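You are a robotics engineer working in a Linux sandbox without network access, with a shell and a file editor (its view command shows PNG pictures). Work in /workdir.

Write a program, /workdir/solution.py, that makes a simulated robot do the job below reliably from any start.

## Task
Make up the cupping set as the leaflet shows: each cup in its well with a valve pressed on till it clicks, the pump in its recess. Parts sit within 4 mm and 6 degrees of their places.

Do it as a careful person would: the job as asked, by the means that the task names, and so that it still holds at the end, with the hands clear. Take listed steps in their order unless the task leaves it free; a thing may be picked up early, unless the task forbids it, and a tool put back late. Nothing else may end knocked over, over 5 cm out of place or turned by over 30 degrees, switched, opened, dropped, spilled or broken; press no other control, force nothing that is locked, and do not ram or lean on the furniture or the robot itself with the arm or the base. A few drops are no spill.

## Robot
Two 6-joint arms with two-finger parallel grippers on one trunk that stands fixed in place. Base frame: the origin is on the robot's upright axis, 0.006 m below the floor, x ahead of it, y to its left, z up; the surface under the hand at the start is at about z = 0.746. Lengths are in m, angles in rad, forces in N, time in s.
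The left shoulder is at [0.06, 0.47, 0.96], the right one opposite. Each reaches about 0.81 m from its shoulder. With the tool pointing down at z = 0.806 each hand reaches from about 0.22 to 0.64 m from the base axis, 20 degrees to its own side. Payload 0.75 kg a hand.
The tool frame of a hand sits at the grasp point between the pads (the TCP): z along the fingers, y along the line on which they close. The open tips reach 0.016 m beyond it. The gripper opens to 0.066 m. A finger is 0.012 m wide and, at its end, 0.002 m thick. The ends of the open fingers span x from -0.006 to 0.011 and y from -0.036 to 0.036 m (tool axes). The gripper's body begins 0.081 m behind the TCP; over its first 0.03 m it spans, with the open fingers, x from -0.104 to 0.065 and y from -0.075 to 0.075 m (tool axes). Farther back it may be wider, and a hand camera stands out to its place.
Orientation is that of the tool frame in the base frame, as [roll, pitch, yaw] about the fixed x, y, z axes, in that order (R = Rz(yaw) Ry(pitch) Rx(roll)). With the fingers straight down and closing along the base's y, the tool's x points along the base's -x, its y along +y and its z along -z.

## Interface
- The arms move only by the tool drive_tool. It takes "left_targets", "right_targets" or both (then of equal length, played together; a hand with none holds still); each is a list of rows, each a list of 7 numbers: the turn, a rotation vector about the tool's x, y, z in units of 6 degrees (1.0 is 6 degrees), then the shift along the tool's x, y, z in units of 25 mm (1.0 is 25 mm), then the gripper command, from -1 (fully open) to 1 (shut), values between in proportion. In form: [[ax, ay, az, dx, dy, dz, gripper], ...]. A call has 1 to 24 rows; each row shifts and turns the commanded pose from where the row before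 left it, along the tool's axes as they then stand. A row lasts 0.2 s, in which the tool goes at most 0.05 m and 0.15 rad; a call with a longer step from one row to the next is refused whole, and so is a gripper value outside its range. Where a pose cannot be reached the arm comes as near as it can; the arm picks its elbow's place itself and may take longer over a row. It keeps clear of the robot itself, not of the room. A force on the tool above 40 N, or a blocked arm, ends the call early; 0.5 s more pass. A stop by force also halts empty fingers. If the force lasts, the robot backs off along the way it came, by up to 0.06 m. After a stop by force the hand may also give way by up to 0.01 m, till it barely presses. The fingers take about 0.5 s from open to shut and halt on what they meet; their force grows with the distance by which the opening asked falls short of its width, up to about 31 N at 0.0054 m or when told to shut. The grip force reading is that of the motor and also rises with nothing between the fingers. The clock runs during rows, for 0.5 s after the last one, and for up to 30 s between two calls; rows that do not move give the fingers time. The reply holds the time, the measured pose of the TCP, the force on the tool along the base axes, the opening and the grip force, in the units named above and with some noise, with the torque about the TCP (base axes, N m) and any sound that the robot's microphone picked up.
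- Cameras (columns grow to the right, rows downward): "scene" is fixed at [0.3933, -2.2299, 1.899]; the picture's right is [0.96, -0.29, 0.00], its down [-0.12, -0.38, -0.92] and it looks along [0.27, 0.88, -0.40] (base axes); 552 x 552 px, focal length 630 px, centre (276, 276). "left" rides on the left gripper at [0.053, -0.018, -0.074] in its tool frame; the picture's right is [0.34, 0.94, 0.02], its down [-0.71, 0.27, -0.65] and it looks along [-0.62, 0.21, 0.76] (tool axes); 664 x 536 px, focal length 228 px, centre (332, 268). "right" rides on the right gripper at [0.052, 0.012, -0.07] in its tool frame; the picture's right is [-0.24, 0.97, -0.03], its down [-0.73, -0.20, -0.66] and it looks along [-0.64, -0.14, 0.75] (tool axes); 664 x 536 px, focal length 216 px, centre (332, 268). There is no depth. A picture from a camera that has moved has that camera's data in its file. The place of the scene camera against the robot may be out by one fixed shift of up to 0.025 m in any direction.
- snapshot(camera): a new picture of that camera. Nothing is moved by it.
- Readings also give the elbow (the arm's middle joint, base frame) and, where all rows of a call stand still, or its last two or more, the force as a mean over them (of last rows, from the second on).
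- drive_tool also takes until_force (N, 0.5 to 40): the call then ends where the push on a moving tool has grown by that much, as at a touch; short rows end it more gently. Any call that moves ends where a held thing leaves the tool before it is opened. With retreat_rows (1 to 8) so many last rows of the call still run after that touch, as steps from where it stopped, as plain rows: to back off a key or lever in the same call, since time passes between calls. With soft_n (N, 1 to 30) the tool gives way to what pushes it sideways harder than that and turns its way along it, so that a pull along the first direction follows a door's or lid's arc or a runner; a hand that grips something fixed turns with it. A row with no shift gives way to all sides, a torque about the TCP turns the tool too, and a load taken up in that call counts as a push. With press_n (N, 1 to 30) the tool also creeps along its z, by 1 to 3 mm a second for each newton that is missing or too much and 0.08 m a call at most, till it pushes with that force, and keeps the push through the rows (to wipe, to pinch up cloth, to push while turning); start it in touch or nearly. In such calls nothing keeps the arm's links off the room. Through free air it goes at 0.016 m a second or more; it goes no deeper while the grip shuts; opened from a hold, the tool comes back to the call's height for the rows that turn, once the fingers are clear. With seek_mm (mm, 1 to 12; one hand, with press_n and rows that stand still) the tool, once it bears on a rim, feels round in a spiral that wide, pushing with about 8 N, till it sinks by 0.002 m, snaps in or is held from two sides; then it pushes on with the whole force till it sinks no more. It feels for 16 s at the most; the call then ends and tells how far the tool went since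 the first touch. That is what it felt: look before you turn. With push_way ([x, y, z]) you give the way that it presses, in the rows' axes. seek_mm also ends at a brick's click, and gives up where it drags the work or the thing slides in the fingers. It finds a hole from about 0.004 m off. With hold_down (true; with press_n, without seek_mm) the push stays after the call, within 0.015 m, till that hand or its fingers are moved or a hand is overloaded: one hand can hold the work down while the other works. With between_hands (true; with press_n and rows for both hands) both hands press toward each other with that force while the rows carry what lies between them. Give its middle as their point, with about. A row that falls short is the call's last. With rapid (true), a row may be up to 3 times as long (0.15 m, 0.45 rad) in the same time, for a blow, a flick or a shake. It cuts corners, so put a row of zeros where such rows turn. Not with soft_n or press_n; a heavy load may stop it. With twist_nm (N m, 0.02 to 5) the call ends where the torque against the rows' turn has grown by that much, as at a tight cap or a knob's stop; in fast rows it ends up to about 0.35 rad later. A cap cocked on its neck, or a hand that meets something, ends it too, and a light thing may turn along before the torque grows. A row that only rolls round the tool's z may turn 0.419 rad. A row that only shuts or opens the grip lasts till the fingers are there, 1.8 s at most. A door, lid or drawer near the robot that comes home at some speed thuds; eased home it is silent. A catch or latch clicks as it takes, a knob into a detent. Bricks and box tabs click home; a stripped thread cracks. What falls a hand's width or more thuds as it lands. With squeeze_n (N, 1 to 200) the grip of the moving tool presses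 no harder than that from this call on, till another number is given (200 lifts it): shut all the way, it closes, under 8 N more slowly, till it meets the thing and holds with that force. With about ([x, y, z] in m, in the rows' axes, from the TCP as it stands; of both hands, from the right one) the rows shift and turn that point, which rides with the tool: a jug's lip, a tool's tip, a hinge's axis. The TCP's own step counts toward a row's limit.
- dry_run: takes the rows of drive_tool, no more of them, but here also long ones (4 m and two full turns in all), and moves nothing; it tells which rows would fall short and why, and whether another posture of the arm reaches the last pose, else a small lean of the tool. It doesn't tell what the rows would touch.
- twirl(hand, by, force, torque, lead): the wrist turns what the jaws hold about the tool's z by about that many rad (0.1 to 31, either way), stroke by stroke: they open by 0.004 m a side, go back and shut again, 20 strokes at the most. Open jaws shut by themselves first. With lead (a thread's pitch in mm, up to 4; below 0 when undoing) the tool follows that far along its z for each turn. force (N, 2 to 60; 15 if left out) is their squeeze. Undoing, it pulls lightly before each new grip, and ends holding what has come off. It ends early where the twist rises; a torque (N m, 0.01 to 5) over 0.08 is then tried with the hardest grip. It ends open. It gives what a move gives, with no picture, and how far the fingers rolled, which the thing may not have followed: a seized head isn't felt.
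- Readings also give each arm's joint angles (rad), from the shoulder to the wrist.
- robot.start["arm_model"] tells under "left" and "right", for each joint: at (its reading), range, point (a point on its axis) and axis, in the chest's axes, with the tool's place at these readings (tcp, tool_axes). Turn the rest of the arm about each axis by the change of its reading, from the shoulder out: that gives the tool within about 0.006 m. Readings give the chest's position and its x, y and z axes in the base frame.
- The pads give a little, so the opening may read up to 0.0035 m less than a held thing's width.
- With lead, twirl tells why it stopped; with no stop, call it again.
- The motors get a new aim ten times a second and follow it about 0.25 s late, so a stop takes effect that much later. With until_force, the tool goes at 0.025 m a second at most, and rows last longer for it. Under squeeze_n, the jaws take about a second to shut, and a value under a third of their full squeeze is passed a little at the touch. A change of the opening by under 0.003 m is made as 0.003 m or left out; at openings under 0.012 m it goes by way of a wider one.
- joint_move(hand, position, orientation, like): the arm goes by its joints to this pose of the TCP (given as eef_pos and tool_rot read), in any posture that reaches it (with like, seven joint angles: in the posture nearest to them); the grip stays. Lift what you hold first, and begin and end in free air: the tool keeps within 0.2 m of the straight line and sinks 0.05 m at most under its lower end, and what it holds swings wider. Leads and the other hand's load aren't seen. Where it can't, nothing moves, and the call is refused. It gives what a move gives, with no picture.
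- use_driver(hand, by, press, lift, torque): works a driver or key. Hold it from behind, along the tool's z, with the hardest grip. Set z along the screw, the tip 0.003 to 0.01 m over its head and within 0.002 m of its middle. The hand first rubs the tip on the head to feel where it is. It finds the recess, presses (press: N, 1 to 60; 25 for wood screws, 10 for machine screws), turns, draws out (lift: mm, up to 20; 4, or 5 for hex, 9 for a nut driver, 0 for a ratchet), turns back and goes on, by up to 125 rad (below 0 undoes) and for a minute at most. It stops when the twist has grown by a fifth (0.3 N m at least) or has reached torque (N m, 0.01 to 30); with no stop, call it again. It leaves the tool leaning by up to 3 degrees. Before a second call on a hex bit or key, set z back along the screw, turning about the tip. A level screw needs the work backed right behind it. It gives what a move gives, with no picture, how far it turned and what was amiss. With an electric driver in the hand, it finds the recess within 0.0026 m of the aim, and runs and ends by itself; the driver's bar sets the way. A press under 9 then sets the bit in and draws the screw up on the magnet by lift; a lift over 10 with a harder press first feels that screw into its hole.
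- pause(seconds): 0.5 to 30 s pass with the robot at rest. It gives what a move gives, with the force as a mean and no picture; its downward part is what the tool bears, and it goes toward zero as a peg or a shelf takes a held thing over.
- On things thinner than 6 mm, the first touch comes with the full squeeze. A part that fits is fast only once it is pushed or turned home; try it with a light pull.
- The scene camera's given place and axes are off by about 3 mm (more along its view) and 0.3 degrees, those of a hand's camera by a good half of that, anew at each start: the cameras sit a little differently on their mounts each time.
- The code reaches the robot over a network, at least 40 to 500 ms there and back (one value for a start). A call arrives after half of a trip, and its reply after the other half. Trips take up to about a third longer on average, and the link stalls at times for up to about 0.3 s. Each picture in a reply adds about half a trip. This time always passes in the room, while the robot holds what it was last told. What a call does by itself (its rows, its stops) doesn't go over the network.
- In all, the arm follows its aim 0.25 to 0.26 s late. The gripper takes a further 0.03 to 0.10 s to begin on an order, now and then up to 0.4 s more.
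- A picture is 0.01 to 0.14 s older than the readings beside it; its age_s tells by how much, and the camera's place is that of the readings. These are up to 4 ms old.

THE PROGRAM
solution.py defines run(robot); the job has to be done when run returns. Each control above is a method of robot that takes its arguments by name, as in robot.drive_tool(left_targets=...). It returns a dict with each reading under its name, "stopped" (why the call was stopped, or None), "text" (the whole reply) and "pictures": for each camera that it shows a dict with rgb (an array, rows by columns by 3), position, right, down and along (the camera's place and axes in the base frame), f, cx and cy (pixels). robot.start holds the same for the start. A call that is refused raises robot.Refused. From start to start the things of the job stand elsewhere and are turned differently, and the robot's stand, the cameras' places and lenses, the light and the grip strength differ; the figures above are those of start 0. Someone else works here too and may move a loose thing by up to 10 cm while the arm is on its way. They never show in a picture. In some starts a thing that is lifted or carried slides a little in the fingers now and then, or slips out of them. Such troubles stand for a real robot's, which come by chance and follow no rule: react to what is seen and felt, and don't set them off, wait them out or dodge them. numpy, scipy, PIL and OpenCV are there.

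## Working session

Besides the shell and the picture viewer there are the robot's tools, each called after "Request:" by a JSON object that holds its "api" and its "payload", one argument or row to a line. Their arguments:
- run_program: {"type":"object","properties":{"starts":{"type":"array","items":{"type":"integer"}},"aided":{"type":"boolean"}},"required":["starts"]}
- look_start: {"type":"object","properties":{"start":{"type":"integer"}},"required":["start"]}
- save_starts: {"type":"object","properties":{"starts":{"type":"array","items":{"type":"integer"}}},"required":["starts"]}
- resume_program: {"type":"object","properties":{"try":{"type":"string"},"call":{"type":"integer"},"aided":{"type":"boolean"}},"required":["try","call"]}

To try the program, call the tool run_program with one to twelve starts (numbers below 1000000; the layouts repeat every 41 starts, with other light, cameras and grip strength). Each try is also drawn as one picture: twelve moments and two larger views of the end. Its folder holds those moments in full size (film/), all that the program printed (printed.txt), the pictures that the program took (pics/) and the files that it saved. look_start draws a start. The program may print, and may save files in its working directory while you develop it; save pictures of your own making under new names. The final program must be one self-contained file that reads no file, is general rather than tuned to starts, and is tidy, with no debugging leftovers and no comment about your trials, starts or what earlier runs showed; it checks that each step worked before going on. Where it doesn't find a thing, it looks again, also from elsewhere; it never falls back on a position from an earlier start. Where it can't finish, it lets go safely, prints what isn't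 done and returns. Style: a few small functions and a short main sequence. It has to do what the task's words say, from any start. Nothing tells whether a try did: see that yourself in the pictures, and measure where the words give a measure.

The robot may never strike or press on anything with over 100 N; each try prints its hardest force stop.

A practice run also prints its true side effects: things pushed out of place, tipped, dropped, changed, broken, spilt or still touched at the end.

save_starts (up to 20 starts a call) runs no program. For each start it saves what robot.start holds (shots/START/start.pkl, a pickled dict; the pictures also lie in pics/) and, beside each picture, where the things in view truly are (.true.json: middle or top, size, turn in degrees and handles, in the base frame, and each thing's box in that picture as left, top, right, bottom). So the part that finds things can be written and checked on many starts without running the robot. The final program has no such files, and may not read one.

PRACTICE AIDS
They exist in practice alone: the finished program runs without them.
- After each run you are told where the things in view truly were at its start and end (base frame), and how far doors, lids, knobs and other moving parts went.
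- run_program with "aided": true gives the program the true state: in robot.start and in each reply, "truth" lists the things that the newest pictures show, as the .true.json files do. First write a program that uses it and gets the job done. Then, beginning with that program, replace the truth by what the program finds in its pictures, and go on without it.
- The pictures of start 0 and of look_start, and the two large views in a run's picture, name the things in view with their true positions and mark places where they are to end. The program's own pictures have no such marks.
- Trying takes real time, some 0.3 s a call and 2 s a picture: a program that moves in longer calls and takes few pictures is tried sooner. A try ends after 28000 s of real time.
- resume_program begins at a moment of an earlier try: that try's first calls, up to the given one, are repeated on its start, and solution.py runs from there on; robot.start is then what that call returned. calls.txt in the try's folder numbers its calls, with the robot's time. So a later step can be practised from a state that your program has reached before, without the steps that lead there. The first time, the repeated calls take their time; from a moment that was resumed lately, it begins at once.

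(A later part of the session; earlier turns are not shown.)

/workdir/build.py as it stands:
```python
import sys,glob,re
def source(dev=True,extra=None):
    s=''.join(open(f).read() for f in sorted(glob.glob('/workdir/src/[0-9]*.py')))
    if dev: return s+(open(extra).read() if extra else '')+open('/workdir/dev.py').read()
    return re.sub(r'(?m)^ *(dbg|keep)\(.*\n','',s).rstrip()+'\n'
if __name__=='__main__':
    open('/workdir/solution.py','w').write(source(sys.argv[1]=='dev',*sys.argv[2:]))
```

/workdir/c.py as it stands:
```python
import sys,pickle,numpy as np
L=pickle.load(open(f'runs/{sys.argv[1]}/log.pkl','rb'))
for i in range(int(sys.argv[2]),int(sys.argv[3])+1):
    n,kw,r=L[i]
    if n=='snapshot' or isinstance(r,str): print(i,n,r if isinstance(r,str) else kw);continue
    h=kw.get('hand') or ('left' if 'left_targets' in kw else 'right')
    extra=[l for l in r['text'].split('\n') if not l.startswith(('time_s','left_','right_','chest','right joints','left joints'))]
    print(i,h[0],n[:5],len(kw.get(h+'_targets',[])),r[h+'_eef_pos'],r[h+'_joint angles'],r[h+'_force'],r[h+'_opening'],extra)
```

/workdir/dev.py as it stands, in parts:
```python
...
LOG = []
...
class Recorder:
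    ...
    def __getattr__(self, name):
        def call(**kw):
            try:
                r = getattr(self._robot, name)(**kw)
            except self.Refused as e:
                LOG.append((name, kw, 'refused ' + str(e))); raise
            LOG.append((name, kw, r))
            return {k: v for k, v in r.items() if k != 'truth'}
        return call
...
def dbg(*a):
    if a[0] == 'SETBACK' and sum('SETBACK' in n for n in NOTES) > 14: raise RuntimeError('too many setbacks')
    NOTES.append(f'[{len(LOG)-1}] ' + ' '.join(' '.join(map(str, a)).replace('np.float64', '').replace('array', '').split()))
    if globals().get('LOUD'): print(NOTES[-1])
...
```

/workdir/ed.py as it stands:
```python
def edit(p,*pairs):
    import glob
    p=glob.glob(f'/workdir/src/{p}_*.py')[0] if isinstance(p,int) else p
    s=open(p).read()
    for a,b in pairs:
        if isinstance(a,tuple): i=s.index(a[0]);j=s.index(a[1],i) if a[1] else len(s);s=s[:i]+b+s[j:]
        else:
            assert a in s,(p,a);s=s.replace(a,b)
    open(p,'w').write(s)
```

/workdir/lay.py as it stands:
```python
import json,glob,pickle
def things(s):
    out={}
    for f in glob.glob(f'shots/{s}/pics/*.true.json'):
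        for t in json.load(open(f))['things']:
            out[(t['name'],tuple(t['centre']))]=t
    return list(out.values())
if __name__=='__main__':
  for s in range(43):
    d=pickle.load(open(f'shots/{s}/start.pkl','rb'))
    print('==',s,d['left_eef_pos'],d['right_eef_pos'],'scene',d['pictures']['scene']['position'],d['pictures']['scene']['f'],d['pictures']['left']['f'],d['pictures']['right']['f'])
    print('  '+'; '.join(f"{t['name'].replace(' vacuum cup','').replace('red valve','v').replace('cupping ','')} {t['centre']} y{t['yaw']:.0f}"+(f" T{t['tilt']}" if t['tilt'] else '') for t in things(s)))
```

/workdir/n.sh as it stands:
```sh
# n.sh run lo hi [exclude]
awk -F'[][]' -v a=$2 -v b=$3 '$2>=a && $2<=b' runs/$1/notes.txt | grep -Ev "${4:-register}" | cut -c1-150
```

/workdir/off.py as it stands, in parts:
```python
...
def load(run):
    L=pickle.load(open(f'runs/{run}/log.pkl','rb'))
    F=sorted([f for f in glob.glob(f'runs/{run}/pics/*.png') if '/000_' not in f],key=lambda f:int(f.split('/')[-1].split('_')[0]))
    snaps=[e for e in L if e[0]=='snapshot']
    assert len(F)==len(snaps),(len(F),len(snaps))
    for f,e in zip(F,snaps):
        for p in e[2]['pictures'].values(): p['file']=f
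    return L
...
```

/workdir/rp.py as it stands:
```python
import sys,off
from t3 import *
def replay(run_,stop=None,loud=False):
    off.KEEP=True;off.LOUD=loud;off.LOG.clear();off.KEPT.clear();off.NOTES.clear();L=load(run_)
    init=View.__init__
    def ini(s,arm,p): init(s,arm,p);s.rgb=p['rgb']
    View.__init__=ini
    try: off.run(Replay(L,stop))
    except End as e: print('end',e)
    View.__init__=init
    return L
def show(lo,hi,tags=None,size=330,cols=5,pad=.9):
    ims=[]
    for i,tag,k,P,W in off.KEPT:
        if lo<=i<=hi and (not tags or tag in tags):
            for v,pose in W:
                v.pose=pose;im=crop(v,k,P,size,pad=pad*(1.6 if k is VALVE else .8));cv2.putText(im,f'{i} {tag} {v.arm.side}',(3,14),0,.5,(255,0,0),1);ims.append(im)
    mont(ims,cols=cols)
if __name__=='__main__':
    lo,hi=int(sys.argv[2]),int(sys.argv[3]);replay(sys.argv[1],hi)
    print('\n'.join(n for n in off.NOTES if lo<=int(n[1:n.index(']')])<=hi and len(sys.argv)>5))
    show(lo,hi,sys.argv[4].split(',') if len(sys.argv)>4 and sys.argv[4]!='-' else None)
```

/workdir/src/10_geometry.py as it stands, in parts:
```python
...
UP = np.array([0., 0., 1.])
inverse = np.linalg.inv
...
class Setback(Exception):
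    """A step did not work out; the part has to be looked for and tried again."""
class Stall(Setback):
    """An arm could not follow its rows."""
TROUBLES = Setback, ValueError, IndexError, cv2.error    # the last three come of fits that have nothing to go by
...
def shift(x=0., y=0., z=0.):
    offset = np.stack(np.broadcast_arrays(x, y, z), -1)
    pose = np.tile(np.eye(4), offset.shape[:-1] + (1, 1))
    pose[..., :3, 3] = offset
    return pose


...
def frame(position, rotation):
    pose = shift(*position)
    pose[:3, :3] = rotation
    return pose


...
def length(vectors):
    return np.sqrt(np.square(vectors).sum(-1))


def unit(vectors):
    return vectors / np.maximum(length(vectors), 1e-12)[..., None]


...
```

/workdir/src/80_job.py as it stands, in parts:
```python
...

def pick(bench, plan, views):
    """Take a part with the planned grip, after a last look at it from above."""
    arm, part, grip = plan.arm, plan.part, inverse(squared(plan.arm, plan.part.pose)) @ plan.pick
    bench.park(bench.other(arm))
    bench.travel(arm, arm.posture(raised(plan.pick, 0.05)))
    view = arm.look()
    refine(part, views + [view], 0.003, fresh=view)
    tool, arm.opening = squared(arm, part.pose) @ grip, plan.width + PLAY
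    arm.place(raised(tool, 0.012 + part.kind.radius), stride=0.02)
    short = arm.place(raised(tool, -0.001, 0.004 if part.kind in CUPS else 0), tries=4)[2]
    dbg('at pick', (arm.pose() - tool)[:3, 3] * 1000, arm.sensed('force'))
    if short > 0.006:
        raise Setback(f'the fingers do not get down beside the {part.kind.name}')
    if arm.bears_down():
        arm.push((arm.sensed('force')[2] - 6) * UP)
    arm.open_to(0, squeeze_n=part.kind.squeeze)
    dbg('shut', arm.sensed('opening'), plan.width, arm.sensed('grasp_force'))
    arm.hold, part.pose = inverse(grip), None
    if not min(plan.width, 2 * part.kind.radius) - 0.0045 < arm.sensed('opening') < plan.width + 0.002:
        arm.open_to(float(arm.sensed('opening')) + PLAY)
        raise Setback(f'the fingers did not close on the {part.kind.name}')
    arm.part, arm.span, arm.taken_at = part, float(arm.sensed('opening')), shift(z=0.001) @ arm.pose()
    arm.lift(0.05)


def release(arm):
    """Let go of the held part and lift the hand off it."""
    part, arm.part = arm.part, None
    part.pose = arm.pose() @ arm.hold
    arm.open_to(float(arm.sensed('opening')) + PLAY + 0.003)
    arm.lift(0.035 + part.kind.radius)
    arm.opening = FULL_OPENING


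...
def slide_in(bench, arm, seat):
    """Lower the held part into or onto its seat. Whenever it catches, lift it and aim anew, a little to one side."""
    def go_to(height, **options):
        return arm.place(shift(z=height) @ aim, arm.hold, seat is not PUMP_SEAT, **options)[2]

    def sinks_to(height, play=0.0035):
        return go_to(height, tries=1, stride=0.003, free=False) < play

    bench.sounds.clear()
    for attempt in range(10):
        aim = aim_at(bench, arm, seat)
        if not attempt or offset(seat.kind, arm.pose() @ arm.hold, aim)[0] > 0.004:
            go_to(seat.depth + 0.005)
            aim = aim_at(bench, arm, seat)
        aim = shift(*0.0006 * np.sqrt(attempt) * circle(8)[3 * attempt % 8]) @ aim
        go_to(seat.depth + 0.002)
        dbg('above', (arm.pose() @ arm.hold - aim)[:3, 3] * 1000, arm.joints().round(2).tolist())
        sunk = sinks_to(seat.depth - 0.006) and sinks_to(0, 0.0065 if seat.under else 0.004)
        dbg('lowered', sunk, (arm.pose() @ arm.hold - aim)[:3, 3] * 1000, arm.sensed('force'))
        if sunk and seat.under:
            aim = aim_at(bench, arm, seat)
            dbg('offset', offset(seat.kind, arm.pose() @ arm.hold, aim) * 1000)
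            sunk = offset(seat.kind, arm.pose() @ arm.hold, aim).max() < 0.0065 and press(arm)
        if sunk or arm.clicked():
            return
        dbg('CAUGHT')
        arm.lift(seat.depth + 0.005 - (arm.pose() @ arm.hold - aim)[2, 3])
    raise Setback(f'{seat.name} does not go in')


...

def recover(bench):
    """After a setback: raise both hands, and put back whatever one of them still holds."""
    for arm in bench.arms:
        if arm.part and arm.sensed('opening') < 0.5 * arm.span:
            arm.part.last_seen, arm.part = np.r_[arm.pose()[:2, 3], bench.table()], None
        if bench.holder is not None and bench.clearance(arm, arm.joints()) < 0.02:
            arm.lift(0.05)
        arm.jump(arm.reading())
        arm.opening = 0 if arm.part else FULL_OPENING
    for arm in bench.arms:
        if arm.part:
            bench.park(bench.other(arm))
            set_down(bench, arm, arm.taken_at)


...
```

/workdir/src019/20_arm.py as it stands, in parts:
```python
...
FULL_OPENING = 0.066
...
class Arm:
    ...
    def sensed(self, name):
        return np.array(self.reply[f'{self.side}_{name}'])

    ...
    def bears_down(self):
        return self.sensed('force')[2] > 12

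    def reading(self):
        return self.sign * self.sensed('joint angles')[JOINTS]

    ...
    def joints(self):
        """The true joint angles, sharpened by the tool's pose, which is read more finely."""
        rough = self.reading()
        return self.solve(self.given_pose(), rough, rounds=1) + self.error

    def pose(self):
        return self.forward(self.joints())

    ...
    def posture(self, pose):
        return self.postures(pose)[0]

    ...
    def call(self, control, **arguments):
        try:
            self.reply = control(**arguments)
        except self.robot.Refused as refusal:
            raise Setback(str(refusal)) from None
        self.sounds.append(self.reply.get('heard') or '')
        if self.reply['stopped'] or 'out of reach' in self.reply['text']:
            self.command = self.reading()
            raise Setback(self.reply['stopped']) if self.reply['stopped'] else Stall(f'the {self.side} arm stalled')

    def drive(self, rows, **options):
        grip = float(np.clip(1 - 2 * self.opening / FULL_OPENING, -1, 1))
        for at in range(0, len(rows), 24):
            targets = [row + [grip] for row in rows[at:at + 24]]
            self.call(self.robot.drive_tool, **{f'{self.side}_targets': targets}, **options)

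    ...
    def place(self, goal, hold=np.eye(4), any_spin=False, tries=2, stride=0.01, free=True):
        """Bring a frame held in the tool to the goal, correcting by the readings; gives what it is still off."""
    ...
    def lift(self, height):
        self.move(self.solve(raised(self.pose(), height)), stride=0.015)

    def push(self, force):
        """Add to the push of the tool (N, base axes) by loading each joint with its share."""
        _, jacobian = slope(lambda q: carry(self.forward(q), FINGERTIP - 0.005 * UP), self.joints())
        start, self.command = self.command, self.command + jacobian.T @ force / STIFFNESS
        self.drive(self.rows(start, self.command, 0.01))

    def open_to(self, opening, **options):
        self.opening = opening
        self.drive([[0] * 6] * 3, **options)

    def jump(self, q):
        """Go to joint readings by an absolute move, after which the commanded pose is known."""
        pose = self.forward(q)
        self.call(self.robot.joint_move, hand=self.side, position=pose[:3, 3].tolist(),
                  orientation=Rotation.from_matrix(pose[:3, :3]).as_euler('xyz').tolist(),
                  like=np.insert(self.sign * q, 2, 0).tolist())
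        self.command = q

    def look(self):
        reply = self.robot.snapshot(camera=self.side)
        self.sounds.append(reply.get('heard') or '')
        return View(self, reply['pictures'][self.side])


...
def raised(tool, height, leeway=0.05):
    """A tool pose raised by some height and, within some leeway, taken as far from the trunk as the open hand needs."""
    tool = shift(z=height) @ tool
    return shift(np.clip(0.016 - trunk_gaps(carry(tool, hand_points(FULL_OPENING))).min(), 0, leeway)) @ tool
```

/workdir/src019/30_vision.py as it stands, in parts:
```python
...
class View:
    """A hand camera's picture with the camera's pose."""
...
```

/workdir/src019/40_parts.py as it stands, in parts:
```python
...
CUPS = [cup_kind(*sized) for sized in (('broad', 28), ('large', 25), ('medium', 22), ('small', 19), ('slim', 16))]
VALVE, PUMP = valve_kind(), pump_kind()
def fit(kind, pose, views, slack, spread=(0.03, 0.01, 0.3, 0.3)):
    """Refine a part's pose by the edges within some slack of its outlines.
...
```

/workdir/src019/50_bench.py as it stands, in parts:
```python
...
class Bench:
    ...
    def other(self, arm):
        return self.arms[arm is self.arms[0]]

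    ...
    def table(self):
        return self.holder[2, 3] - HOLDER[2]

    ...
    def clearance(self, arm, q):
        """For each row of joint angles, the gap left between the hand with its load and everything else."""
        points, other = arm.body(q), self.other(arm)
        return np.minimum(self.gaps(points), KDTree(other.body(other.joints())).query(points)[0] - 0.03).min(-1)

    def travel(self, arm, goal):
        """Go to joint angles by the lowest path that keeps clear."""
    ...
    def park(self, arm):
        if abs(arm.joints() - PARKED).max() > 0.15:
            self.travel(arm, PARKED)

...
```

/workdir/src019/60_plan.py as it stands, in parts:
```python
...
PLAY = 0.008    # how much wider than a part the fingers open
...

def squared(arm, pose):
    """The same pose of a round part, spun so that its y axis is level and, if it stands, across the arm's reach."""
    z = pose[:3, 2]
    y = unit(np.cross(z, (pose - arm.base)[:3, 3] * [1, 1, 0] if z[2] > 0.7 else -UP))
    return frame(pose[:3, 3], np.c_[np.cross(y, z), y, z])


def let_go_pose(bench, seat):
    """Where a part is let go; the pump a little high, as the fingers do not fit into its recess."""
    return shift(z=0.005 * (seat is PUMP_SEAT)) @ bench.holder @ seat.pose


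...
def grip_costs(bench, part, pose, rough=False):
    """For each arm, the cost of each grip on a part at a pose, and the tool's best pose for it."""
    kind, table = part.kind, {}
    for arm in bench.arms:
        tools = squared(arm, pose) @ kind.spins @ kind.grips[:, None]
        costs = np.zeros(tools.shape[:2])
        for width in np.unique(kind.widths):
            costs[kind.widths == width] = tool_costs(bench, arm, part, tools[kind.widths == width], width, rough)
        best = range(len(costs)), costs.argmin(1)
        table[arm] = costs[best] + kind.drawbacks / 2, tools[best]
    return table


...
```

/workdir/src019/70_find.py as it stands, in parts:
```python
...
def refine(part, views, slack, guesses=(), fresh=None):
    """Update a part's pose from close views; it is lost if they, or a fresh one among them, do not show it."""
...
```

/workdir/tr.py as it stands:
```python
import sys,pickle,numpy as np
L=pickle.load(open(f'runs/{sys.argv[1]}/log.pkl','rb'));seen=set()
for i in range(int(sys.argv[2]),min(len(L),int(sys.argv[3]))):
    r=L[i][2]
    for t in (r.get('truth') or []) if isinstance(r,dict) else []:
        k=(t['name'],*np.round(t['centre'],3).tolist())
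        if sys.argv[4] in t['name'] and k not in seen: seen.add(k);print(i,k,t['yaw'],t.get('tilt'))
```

```bash
cd /workdir && python3 c.py 019_start9 50 60 | cut -c1-260; python3 tr.py 019_start9 45 70 "large"; echo; bash n.sh 019_start105 160 200 "register" ; python3 c.py 019_start105 172 186 | cut -c1-170;  python3 tr.py 019_start105 165 210 "medium"
```

```text
50 l drive 8 [0.3058, 0.258, 0.7809] [0.705, 0.267, 0.0, 2.321, 0.028, 0.401, -0.033] [1.5, -1.8, 1.2] 0.0581 ['head pan, tilt: [-0.033, 0.799]']
51 l drive 3 [0.3057, 0.258, 0.7808] [0.705, 0.267, 0.0, 2.321, 0.028, 0.4, -0.031] [1.1, 0.1, 2.2] 0.0475 ['head pan, tilt: [-0.033, 0.799]']
52 l drive 8 [0.3055, 0.2572, 0.8247] [0.705, 0.134, 0.0, 2.297, 0.031, 0.559, -0.038] [-0.3, 0.3, -1.9] 0.0315 ['head pan, tilt: [-0.033, 0.799]', 'stopped in row 6 (left hand): the held thing left the tool; the commanded pose is now the measured one']
53 l joint 0 [0.3049, 0.2573, 0.8241] [0.705, 0.136, 0.0, 2.297, 0.033, 0.56, -0.042] [-0.7, 0.8, 0.8] 0.0118 ['head pan, tilt: [-0.033, 0.799]']
54 r joint 0 [0.345, -0.4641, 1.0581] [-0.042, -0.307, 0.0, 1.904, 0.091, 1.452, 0.035] [0.4, 0.8, 1.2] 0.0661 ['head pan, tilt: [-0.033, 0.799]']
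55 l drive 5 [0.3043, 0.2581, 0.8251] [0.705, 0.131, 0.0, 2.297, 0.03, 0.569, -0.033] [2.0, -0.9, -1.7] 0.0 ['head pan, tilt: [-0.033, 0.799]']
56 l drive 5 [0.3125, 0.2516, 0.8161] [0.705, 0.164, 0.0, 2.302, 0.03, 0.482, -0.031] [-0.5, 0.4, 4.2] 0.0 ['head pan, tilt: [-0.033, 0.799]', 'stops so far: 1, the hardest at 53 N', 'stopped in row 5 (left hand): the force on the tool passed its limit at 53 N
57 l joint 0 [0.3125, 0.2516, 0.8161] [0.705, 0.164, 0.0, 2.302, 0.03, 0.482, -0.031] [0.5, -0.9, 3.4] 0.0 ['head pan, tilt: [-0.033, 0.799]', 'stops so far: 1, the hardest at 53 N']
58 r joint 0 [0.3451, -0.4641, 1.0581] [-0.042, -0.307, 0.0, 1.904, 0.091, 1.452, 0.035] [-0.6, 0.1, 0.8] 0.0661 ['head pan, tilt: [-0.033, 0.799]', 'stops so far: 1, the hardest at 53 N']
59 l drive 15 [0.294, 0.2691, 0.9221] [0.738, -0.166, 0.0, 2.251, -0.061, 0.866, -1.379] [-0.5, -0.5, -2.8] 0.0657 ['head pan, tilt: [-0.033, 0.799]', 'stops so far: 1, the hardest at 53 N']
60 snapshot {'camera': 'left'}
45 ('large vacuum cup', 0.304, 0.263, 0.776) -83.0 0
51 ('large vacuum cup', 0.304, 0.264, 0.776) -83.0 0
52 ('large vacuum cup', 0.312, 0.262, 0.776) -102.0 0
53 ('large vacuum cup', 0.311, 0.26, 0.776) -102.0 0
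54 ('large vacuum cup', 0.313, 0.256, 0.776) -93.0 0
56 ('large vacuum cup', 0.321, 0.248, 0.776) -93.0 0
59 ('large vacuum cup', 0.319, 0.245, 0.776) -91.0 0

[166] held [(0.81), (0.93)] 0.85 0.85 [0.5 0.2 0.9] [ 0. 0.7 -0. ] | true [7, 5, 1] T0
[170] held [(0.8), (0.54)] 0.73 0.78 [-0.6 0.4 3. ] [ 0.6 -2.8 -0.1] | true [6, 5, 4] T3
[172] above [ 0.7 -2.4 15.9] [-0.89, 1.0, 0.81, 0.15, 1.51, 0.64]
[174] lowered False [1.4 2.4 7. ] [-2.2 4.6 13. ]
[174] CAUGHT
[177] held [(0.9), (0.38)] 0.37 0.88 [ 0.2 -7.1 2.8] [-1.4 21.3 -3.9] TURNED | true [7, 4, 5] T22
[178] SETBACK the left arm fell short of its aim
[191] set down [ 2.7 -0.1 2.1] [ 2.7 -0.9 10.1]
[197] refine medium cup 0.4 0.51 [11.5 5.1 -0.2] [-0.51, -0.18, 0.84] | true [-6, 2, 5] T0
[197] SETBACK the medium cup is not where it was expected
172 l drive 5 [0.417, 0.066, 0.8045] [0.909, 1.005, 0.0, 0.812, -0.166, 1.52, -0.674] [4.8, -4.7, 2.2] 0.0427 []
173 l drive 8 [0.4182, 0.071, 0.7963] [0.901, 1.012, 0.0, 0.826, -0.169, 1.51, -0.679] [-0.4, -0.5, 10.6] 0.0427 []
174 l drive 7 [0.4179, 0.0705, 0.7956] [0.902, 1.012, 0.0, 0.827, -0.169, 1.506, -0.682] [-2.2, 4.6, 13.0] 0.0427 []
175 l drive 5 [0.4155, 0.0679, 0.8] [0.908, 1.014, 0.0, 0.812, -0.166, 1.527, -0.684] [1.8, -1.3, -1.4] 0.0427 []
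176 snapshot {'camera': 'left'}
177 snapshot {'camera': 'right'}
178 l drive 12 [0.4159, 0.066, 0.8597] [0.941, 1.218, 0.0, 0.237, -0.281, 2.007, -0.667] [-0.8, 1.7, 1.4] 0.0427 []
179 l drive 8 [0.4142, 0.0684, 0.9127] [0.942, 1.105, 0.0, 0.279, -0.284, 2.037, -0.686] [2.8, -4.1, -1.0] 0.0427 []
180 l joint 0 [0.4129, 0.0693, 0.9041] [0.942, 1.114, 0.0, 0.291, -0.281, 2.033, -0.684] [-1.8, 2.7, -0.4] 0.0427 []
181 r joint 0 [0.3006, -0.0605, 0.8774] [1.016, 0.279, 0.0, 2.283, -0.134, -0.449, 1.588] [0.3, 0.2, 1.8] 0.0659 []
182 r drive 17 [0.2145, -0.2465, 1.082] [1.019, -0.398, 0.0, 1.906, -0.072, 1.466, 1.592] [-0.2, 0.5, -1.9] 0.0659 []
183 r drive 15 [0.3312, -0.4738, 1.0845] [0.037, -0.398, 0.0, 1.897, -0.068, 1.477, 0.014] [-3.1, 0.3, -2.4] 0.0659 []
184 r drive 5 [0.344, -0.4752, 1.0549] [0.03, -0.297, 0.0, 1.902, -0.068, 1.463, 0.007] [0.4, -0.2, 1.9] 0.0659 []
185 l drive 16 [0.3757, 0.1012, 1.0772] [0.941, 0.51, 0.0, 0.791, -0.201, 1.854, -0.686] [4.6, -6.4, 2.5] 0.0427 []
186 l drive 24 [0.3584, 0.4492, 0.9694] [0.091, -0.185, 0.0, 2.086, -0.033, 1.182, -0.082] [3.4, -1.1, 0.8] 0.0427 []
165 ('medium vacuum cup', 0.412, 0.073, 0.819) -31.0 0
167 ('medium vacuum cup', 0.411, 0.076, 0.802) -31.0 3
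168 ('medium vacuum cup', 0.415, 0.072, 0.804) -31.0 3
171 ('medium vacuum cup', 0.418, 0.071, 0.802) -32.0 0
172 ('medium vacuum cup', 0.415, 0.07, 0.802) -33.0 1
173 ('medium vacuum cup', 0.416, 0.08, 0.794) -32.0 23
174 ('medium vacuum cup', 0.416, 0.079, 0.794) -32.0 22
175 ('medium vacuum cup', 0.413, 0.077, 0.798) -32.0 22
178 ('medium vacuum cup', 0.414, 0.074, 0.859) -30.0 14
179 ('medium vacuum cup', 0.412, 0.077, 0.912) -30.0 16
180 ('medium vacuum cup', 0.411, 0.078, 0.903) -30.0 15
185 ('medium vacuum cup', 0.374, 0.11, 1.074) -30.0 32
186 ('medium vacuum cup', 0.35, 0.449, 0.966) 55.0 40
187 ('medium vacuum cup', 0.324, 0.468, 0.951) 63.0 41
188 ('medium vacuum cup', 0.281, 0.466, 0.837) 58.0 23
189 ('medium vacuum cup', 0.281, 0.468, 0.807) 58.0 23
190 ('medium vacuum cup', 0.278, 0.468, 0.806) 58.0 23
191 ('medium vacuum cup', 0.282, 0.468, 0.794) 56.0 18
192 ('medium vacuum cup', 0.295, 0.468, 0.789) 60.0 0
```

```bash
cd /workdir && bash n.sh 019_start35 624 742 "register"; python3 tr.py 019_start35 640 742 "pump" | tr '\n' ';' | sed "s/('hand pump', //g"
```

```text
[626] refine pump 0.81 0.84 [0.2 0.9 1.7] [0.32, 0.95, -0.01] | true [-1, -1, 2] T9
[626] CONFIRM the pump [625.5 1.2]
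[626] PLAN the pump 1.23 right final 0.03 tilts [13, 13] [ 524.1 -500.8 777.1] [525.9 -67.8 781.7]
[629] refine pump 0.8 0.82 [ 0.1 -1.2 -2.3] [0.31, 0.95, 0.01] | true [-1, -2, 2] T9
[635] at pick [ 0.4 -0.1 -1.6] [-0.8 0.1 -1.3]
[636] shut 0.029 0.03 23.0
[645] held [(0.69), (0.66)] 0.68 0.7 [-0.3 0.1 2.6] [-0.1 0. -0.4] | true [0, 2, 2] T9
[649] held [(0.65), (0.71)] 0.68 0.7 [ 0.1 -0. 0.4] [-0.1 0. -0.1] | true [0, 1, 2] T9
[651] above [ 1.6 0.3 10.6] [0.67, 1.04, 0.79, 0.15, 1.13, -0.74]
[653] lowered True [2. 1.4 3.2] [-0.9 -1. 4.4]
[658] refine pump 0.67 0.65 [ 0.2 0.2 -1.1] [-0.22, -0.97, 0.04] | true [0, 1, 2] T15
[658] CONFIRM the pump [0.3 6. ]
[658] SETBACK the pump is not in place
[666] refine pump 0.68 0.67 [-0.1 0.1 -1.5] [-0.22, -0.97, 0.05] | true [0, 1, 2] T15
[666] CONFIRM the pump [0.5 7.2]
[666] PLAN the pump 2.37 right final 0.03 tilts [10, 13] [521.8 -86.3 780.4] [521.5 -87.3 781.7]
[668] refine pump 0.67 0.66 [-0.2 0.3 0.7] [-0.22, -0.97, 0.05] | true [0, 1, 2] T15
[672] at pick [0.6 0.2 0.9] [2.1 1.3 4.2]
[673] shut 0.029 0.03 22.6
[679] held [(0.57), (0.85)] 0.69 0.74 [-0.3 -1.4 -0.3] [-0.1 0. 0.4] | true [0, 1, 3] T15
[683] held [(0.6), (0.79)] 0.52 0.68 [-0.7 -0.4 -7.4] [0.1 0.1 3.9] TURNED | true [0, 0, 2] T14
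[685] above [-0.9 -2.1 6.4] [0.63, 0.93, 1.03, 0.23, 0.98, -0.83]
[687] lowered True [1.8 0.6 3.9] [-1.3 -1.3 7.5]
[692] refine pump 0.78 0.81 [-1.6 1. -0.4] [-0.21, -0.98, 0.04] | true [0, 1, 3] T15
[692] CONFIRM the pump [1.9 6.3]
[692] SETBACK the pump is not in place
[700] refine pump 0.69 0.67 [-0.1 -0.4 -2.2] [-0.21, -0.98, 0.05] | true [0, 1, 2] T15
[700] CONFIRM the pump [1.8 6.8]
[700] PLAN the pump 1.94 right final 0.03 tilts [-3, -6] [519.5 -92.1 779.4] [520.2 -93.2 780.7]
[703] refine pump 0.72 0.78 [0.3 0.4 0.5] [-0.21, -0.98, 0.04] | true [0, 1, 2] T15
[708] at pick [1.3 1.4 0.7] [-7.6 -4.3 6.9]
[709] shut 0.029 0.03 23.0
[715] held [(0.7), (0.77)] 0.74 0.8 [ 0.6 -0.4 -0.6] [0. 0. 1.1] | true [1, 3, 2] T15
[719] held [(0.79), (0.71)] 0.6 0.75 [ -1.6 -3.3 -12.6] [0.3 0.5 7.6] TURNED | true [0, 0, 4] T14
[721] above [-0.2 0.2 10.9] [0.64, 0.95, 0.98, 0.18, 1.04, 2.35]
[723] lowered False [1.5 0.6 4.6] [-3.2 -3.8 6.1]
[723] CAUGHT
[726] held [(0.68), (0.9)] 0.8 0.81 [-0.1 -0.1 -2.5] [ 0.1 -0. -0.3] | true [0, 0, 2] T13
[728] above [-0.3 -0.9 7.2] [0.64, 0.95, 0.98, 0.17, 1.05, 2.36]
[730] lowered True [-0.5 0.6 2.6] [-1. 0.6 0. ]
[735] refine pump 0.82 0.83 [1.2 0.6 0.4] [-0.22, -0.97, -0.01] | true [1, 2, 3] T0
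[735] CONFIRM the pump [1.4 0.7]
[741] refine valve 0.99 1.0 [-0.2 0.4 -0.1] [-0.06, -0.01, 1.0] | true [0, 0, 3] T0
[741] CONFIRM the valve on the broad cup [1.1 0.2]
[741] refine valve 0.99 0.99 [-0.5 1.5 -0.1] [-0.04, -0.01, 1.0] | true [0, -1, 3] T0
[741] CONFIRM the valve on the large cup [1.8 0.2]
[741] refine valve 0.99 0.99 [ 1.3 -0.4 -0.3] [-0.05, -0.01, 1.0] | true [0, -1, 2] T0
[741] CONFIRM the valve on the medium cup [0.9 0.4]
[741] refine valve 0.99 1.0 [0.6 0.8 0.3] [-0.05, 0.0, 1.0] | true [-1, -1, 3] T0
[741] CONFIRM the valve on the small cup [0.8 0.1]
[741] refine valve 1.0 1.0 [ 0.2 0.5 -0.4] [-0.04, 0.01, 1.0] | true [-1, 0, 2] T0
[741] CONFIRM the valve on the slim cup [0.7 1.6]
[741] refine pump 0.72 0.75 [ 1. 0.4 -0.5] [-0.22, -0.97, -0.0] | true [1, 2, 2] T0
[741] CONFIRM the pump [1.1 0.7]
640 0.479, -0.114, 1.025) -101.0 18;641 0.526, -0.062, 0.797) -102.0 9;646 0.526, -0.064, 0.781) -102.0 9;650 0.525, -0.064, 0.777) -103.0 9;651 0.529, -0.064, 0.778) -102.0 9;652 0.528, -0.064, 0.772) -103.0 9;653 0.529, -0.062, 0.77) -103.0 10;654 0.527, -0.063, 0.766) -102.0 15;673 0.528, -0.063, 0.766) -102.0 15;674 0.527, -0.063, 0.81) -102.0 15;675 0.527, -0.064, 0.795) -103.0 15;676 0.527, -0.065, 0.795) -103.0 15;680 0.528, -0.065, 0.777) -102.0 14;681 0.526, -0.063, 0.778) -102.0 14;684 0.528, -0.062, 0.78) -103.0 14;685 0.527, -0.064, 0.774) -102.0 14;686 0.53, -0.061, 0.772) -102.0 14;687 0.529, -0.061, 0.771) -102.0 15;688 0.526, -0.063, 0.766) -102.0 15;710 0.527, -0.065, 0.813) -102.0 15;711 0.527, -0.064, 0.797) -103.0 15;716 0.525, -0.065, 0.776) -102.0 14;717 0.525, -0.067, 0.776) -102.0 14;720 0.528, -0.062, 0.779) -102.0 14;721 0.527, -0.062, 0.777) -102.0 13;722 0.528, -0.062, 0.771) -103.0 13;724 0.529, -0.061, 0.781) -102.0 13;728 0.526,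 -0.063, 0.776) -103.0 13;729 0.527, -0.062, 0.772) -102.0 13;730 0.527, -0.062, 0.771) -102.0 13;731 0.527, -0.064, 0.763) -103.0 0;
```

```bash
cd /workdir && python3 - <<'E'
import lay
print([(s,[t['tilt'] for t in lay.things(s) if 'pump' in t['name']]) for s in range(41)])
E
cat > t24.py <<'E'
# replay runs and store the pump's views
import sys,pickle,off
from rp import *
for run_ in sys.argv[1:]:
    L=replay(run_);out=[]
    for i,tag,k,P,W in off.KEPT:
        if k is PUMP:
            T=[t for e in L[i-1:i+1] if isinstance(e[2],dict) for t in e[2].get('truth') or [] if 'pump' in t['name']]
            out.append((i,tag,P,[dict({a:b for a,b in v.__dict__.items() if a not in('arm','image')},pose=pose,open=v.open.astype(np.uint8)) for v,pose in W],T[0] if T else None))
    pickle.dump(out,open(f'/tmp/pump_{run_}.pkl','wb'));print(run_,len(out),flush=True)
E
(python3 t24.py 019_start35 019_start8 019_start9 > /tmp/a.txt 2>&1 & python3 t24.py 019_start31 019_start4 019_start22 > /tmp/b.txt 2>&1; wait; cat /tmp/a.txt /tmp/b.txt | grep start)
```

```text
[(0, [0]), (1, [0]), (2, [0]), (3, [0]), (4, [0]), (5, [0]), (6, [0]), (7, [0]), (8, [0]), (9, [0]), (10, [0]), (11, [0]), (12, [0]), (13, [0]), (14, [0]), (15, [0]), (16, [0]), (17, [0]), (18, [0]), (19, [0]), (20, [0]), (21, [0]), (22, [0]), (23, [9]), (24, [0]), (25, [9]), (26, [0]), (27, [0]), (28, [16]), (29, [0]), (30, [0]), (31, [0]), (32, [0]), (33, [6]), (34, [0]), (35, [9]), (36, [5]), (37, [0]), (38, [0]), (39, [0]), (40, [0])]
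019_start35 17
019_start8 0
019_start9 0
019_start31 10
019_start4 0
019_start22 0
```

```bash
cd /workdir && ((for r in 105 8; do python3 t24.py 019_start$r; done) > /tmp/a.txt 2>&1 & (for r in 4 22; do python3 t24.py 019_start$r; done) > /tmp/b.txt 2>&1; wait; cat /tmp/a.txt /tmp/b.txt | grep start)
cat > t25.py <<'E'
import sys,pickle
from t3 import *
def pumps(run_):
    L=load(run_);S=[e for e in L if e[0]=='snapshot'];pos=np.array([list(e[2]['pictures'].values())[0]['position'] for e in S])
    for i,tag,P,W,T in pickle.load(open(f'/tmp/pump_{run_}.pkl','rb')):
        V=[]
        for d in W:
            v=View.__new__(View);v.__dict__.update(d);v.open=v.open.astype(np.float32)
            n=sum(e[0]=='snapshot' for e in L[:i+1]);k=n-1-length(pos[:n]-v.given[:3,3])[::-1].argmin()
            v.rgb=pic(S[k])[1]['rgb'];v.image=cv2.GaussianBlur(np.asarray(v.rgb,np.float32),(0,0),.7);V.append(v)
        yield i,tag,P,V,T
def roll(P): return round(np.degrees(np.arcsin(P[2,1])))
if __name__=='__main__':
  for r in sys.argv[1:]:
    print(r,' '.join(f"{tag[0]}{i}:{roll(P)}/{roll(fit(PUMP,P,V,.003,(.003,.003,.02,.4)))}/T{T['tilt']}" for i,tag,P,V,T in pumps(r)))
E
python3 t25.py 019_start{35,105,31,8,4,22}
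```

```text
019_start105 6
019_start8 6
019_start4 6
019_start22 6
019_start35 r626:11/11/T9 r629:11/11/T9 h645:0/7/T9 h649:0/10/T9 r658:1/12/T15 r666:15/16/T15 r668:15/15/T15 h679:0/9/T15 h683:0/16/T14 r692:14/14/T15 r700:15/15/T15 r703:15/15/T15 h715:0/15/T15 h719:0/0/T14 h726:0/13/T13 r735:0/0/T0 r741:1/1/T0
019_start105 r689:10/10/T9 r691:9/9/T9 h707:0/-4/T9 h711:0/8/T8 r720:0/0/T0 r728:1/0/T0
019_start31 r490:2/1/T0 r492:-2/-2/T0 r602:0/0/T0 r604:-1/-1/T0 h613:0/0/T1 h617:0/0/T0 h623:0/1/T0 h628:0/0/T1 r637:1/1/T0 r643:0/0/T0
019_start8 r504:1/-1/T0 r507:3/2/T0 h519:0/-4/T1 h522:0/5/T1 r531:-3/1/T0 r538:1/1/T0
019_start4 r574:0/0/T0 r577:0/0/T0 h590:0/3/T6 h593:0/8/T6 r602:1/1/T0 r608:0/0/T0
019_start22 r492:3/2/T0 r494:5/4/T0 h506:0/-3/T4 h509:0/-6/T4 r518:1/2/T0 r526:0/0/T0
```

```bash
cd /workdir && cat > e_.py <<'E'
from ed import edit
edit(60,
(("def squared(","def let_go_pose"),'''def squared(arm, kind, pose):
    """A part's pose; a round part is spun so that its y axis is level and, if it stands, across the arm's reach."""
    z = pose[:3, 2]
    y = unit(np.cross(z, (pose - arm.base)[:3, 3] * [1, 1, 0] if z[2] > 0.7 else -UP))
    return pose if kind is PUMP else frame(pose[:3, 3], np.c_[np.cross(y, z), y, z])


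'''),
("squared(arm, pose) @ kind.spins","squared(arm, kind, pose) @ kind.spins"))
edit(80,
(("def pick(","def release("),'''def pick(bench, plan, views):
    """Take a part with the planned grip, after a last look at it from above."""
    arm, part, kind = plan.arm, plan.part, plan.part.kind
    grip = inverse(squared(arm, kind, part.pose)) @ plan.pick
    bench.park(bench.other(arm))
    bench.travel(arm, arm.posture(raised(plan.pick, 0.05)))
    view = arm.look()
    refine(part, views + [view], 0.003, fresh=view)
    tool, arm.opening = squared(arm, kind, part.pose) @ grip, plan.width + PLAY
    arm.place(raised(tool, 0.012 + kind.radius), stride=0.02)
    short = arm.place(raised(tool, -0.001, 0.004 if kind in CUPS else 0), tries=4)[2]
    dbg('at pick', (arm.pose() - tool)[:3, 3] * 1000, arm.sensed('force'))
    if short > 0.006:
        raise Setback(f'the fingers do not get down beside the {kind.name}')
    if arm.bears_down():
        arm.push((arm.sensed('force')[2] - 6) * UP)
    arm.open_to(0, squeeze_n=kind.squeeze)
    dbg('shut', arm.sensed('opening'), plan.width, arm.sensed('grasp_force'))
    arm.span, part.pose = float(arm.sensed('opening')), None
    if not min(plan.width, 2 * kind.radius) - 0.0045 < arm.span < plan.width + 0.002:
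        arm.open_to(arm.span + PLAY)
        raise Setback(f'the fingers did not close on the {kind.name}')
    arm.part, arm.hold, arm.taken_at = part, inverse(grip), shift(z=0.001) @ arm.pose()
    arm.lift(0.05)


'''),
(("def recover(","    for arm in bench.arms:\n        if arm.part:\n            bench.park"),'''def recover(bench):
    """After a setback: raise both hands, and put back whatever one of them still holds."""
    for arm in bench.arms:
        if bench.holder is not None and bench.clearance(arm, arm.joints()) < 0.02:
            arm.lift(0.05)
        arm.jump(arm.reading())
        arm.open_to(0 if arm.part else FULL_OPENING)
'''),
("go_to(seat.depth + 0.002)","go_to(seat.depth + 0.002, tries=4)"))
edit(20,
(("        if self.reply['stopped'] or 'out of reach'","    def drive("),'''        stopped, stalled = self.reply['stopped'] or '', 'out of reach' in self.reply['text']
        if stopped or stalled:
            self.command = self.reading()
        if self.part and ('left the tool' in stopped or self.sensed('opening') < 0.5 * self.span):
            self.check_hold()
        if stopped or stalled:
            raise Setback(stopped) if stopped else Stall(f'the {self.side} arm stalled')

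    def check_hold(self):
        """Let the fingers settle; if they then hold nothing, note where the part fell and rise clear of it."""
        self.reply = self.robot.pause(seconds=1)
        if self.sensed('opening') < 0.5 * self.span:
            lost, self.part = self.part, None
            lost.last_seen[:2] = self.pose()[:2, 3]
            self.lift(0.05)
            raise Setback(f'the {lost.kind.name} slipped out of the fingers')

'''))
edit('dev.py',("            LOG.append((name, kw, r))\n            return","            LOG.append((name, kw, dict(r, pictures={k: dict(p, rgb=None) for k, p in (r.get('pictures') or {}).items()})))\n            return"))
E
python3 e_.py && python3 build.py dev && grep -n "last_seen" src/*.py | cut -c1-170; (python3 t5.py 28 25 > /tmp/a.txt & python3 t5.py 35 33 > /tmp/b.txt; wait; cat /tmp/a.txt /tmp/b.txt); python3 - <<'E'
import pickle,glob
for f in sorted(glob.glob('/workdir/runs/*/log.pkl')):
    L=pickle.load(open(f,'rb'))
    p=[e for e in L if e[0]=='pause']
    if p: print(f,list(p[0][2].keys()));break
else: print('pause never used')
L=pickle.load(open('/workdir/runs/019_start9/log.pkl','rb'));print([k for k in L[52][2]]);print([k for k in L[60][2]])
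E
```

```text
src/20_arm.py:126:            lost.last_seen[:2] = self.pose()[:2, 3]
src/40_parts.py:206:        self.kind, self.pose, self.seat, self.last_seen = kind, None, None, None
src/70_find.py:91:    kind, part.last_seen = part.kind, part.middle()
src/80_job.py:169:        seek(bench, family if seat.kind in CUPS and lost[0].failures > 1 else lost, lost[0].last_seen)
src/80_job.py:256:        part.last_seen = carry(bench.holder, [-0.32 if part.kind in CUPS else 0.33, 0, 0])
src/80_job.py:258:        seek(bench, parts, parts[0].last_seen)
28 23 14 moves/11 
25 32 17 moves/11  va_r*g51 3.6 d0.35
35 46 17 moves/11  va_r*g11 2.7 d0.33
33 26 14 moves/11 Traceback (most recent call last):
  File "<stdin>", line 4, in <module>
KeyError: 0
```

```bash
cd /workdir && cat > e_.py <<'E'
from ed import edit
edit(20,
(("        stopped, stalled = self.reply","    def drive("),'''        stopped, stalled = self.reply['stopped'] or '', 'out of reach' in self.reply['text']
        if 'left the tool' in stopped:
            self.open_to(self.opening)    # gives the fingers time to close
        self.check_hold()
        if stopped or stalled:
            self.command = self.reading()
            raise Setback(stopped) if stopped else Stall(f'the {self.side} arm stalled')

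    def check_hold(self):
        """If the part is gone from the fingers, note where it fell."""
        if self.part and self.sensed('opening') < 0.5 * self.span:
            lost, self.part, self.command = self.part, None, self.reading()
            lost.last_seen[:2] = self.pose()[:2, 3]
            self.open_to(self.span)
            raise Setback(f'the {lost.kind.name} slipped out of the fingers')

'''))
edit(80,
("""        if bench.holder is not None and bench.clearance(arm, arm.joints()) < 0.02:
""","""        if bench.holder is not None and arm.pose()[2, 3] < bench.table() + 0.13:
"""),
("""    for _ in range(3):
        with contextlib.suppress(*TROUBLES):""","""    for _ in range(4):
        with contextlib.suppress(*TROUBLES):"""))
E
python3 e_.py && python3 build.py dev && python3 -c "import solution" && rm -rf src020 && cp -r src src020 && rm -rf runs/00[1-9]_*/pics runs/01[0-4]_*/pics
```

```text
(no output)
```

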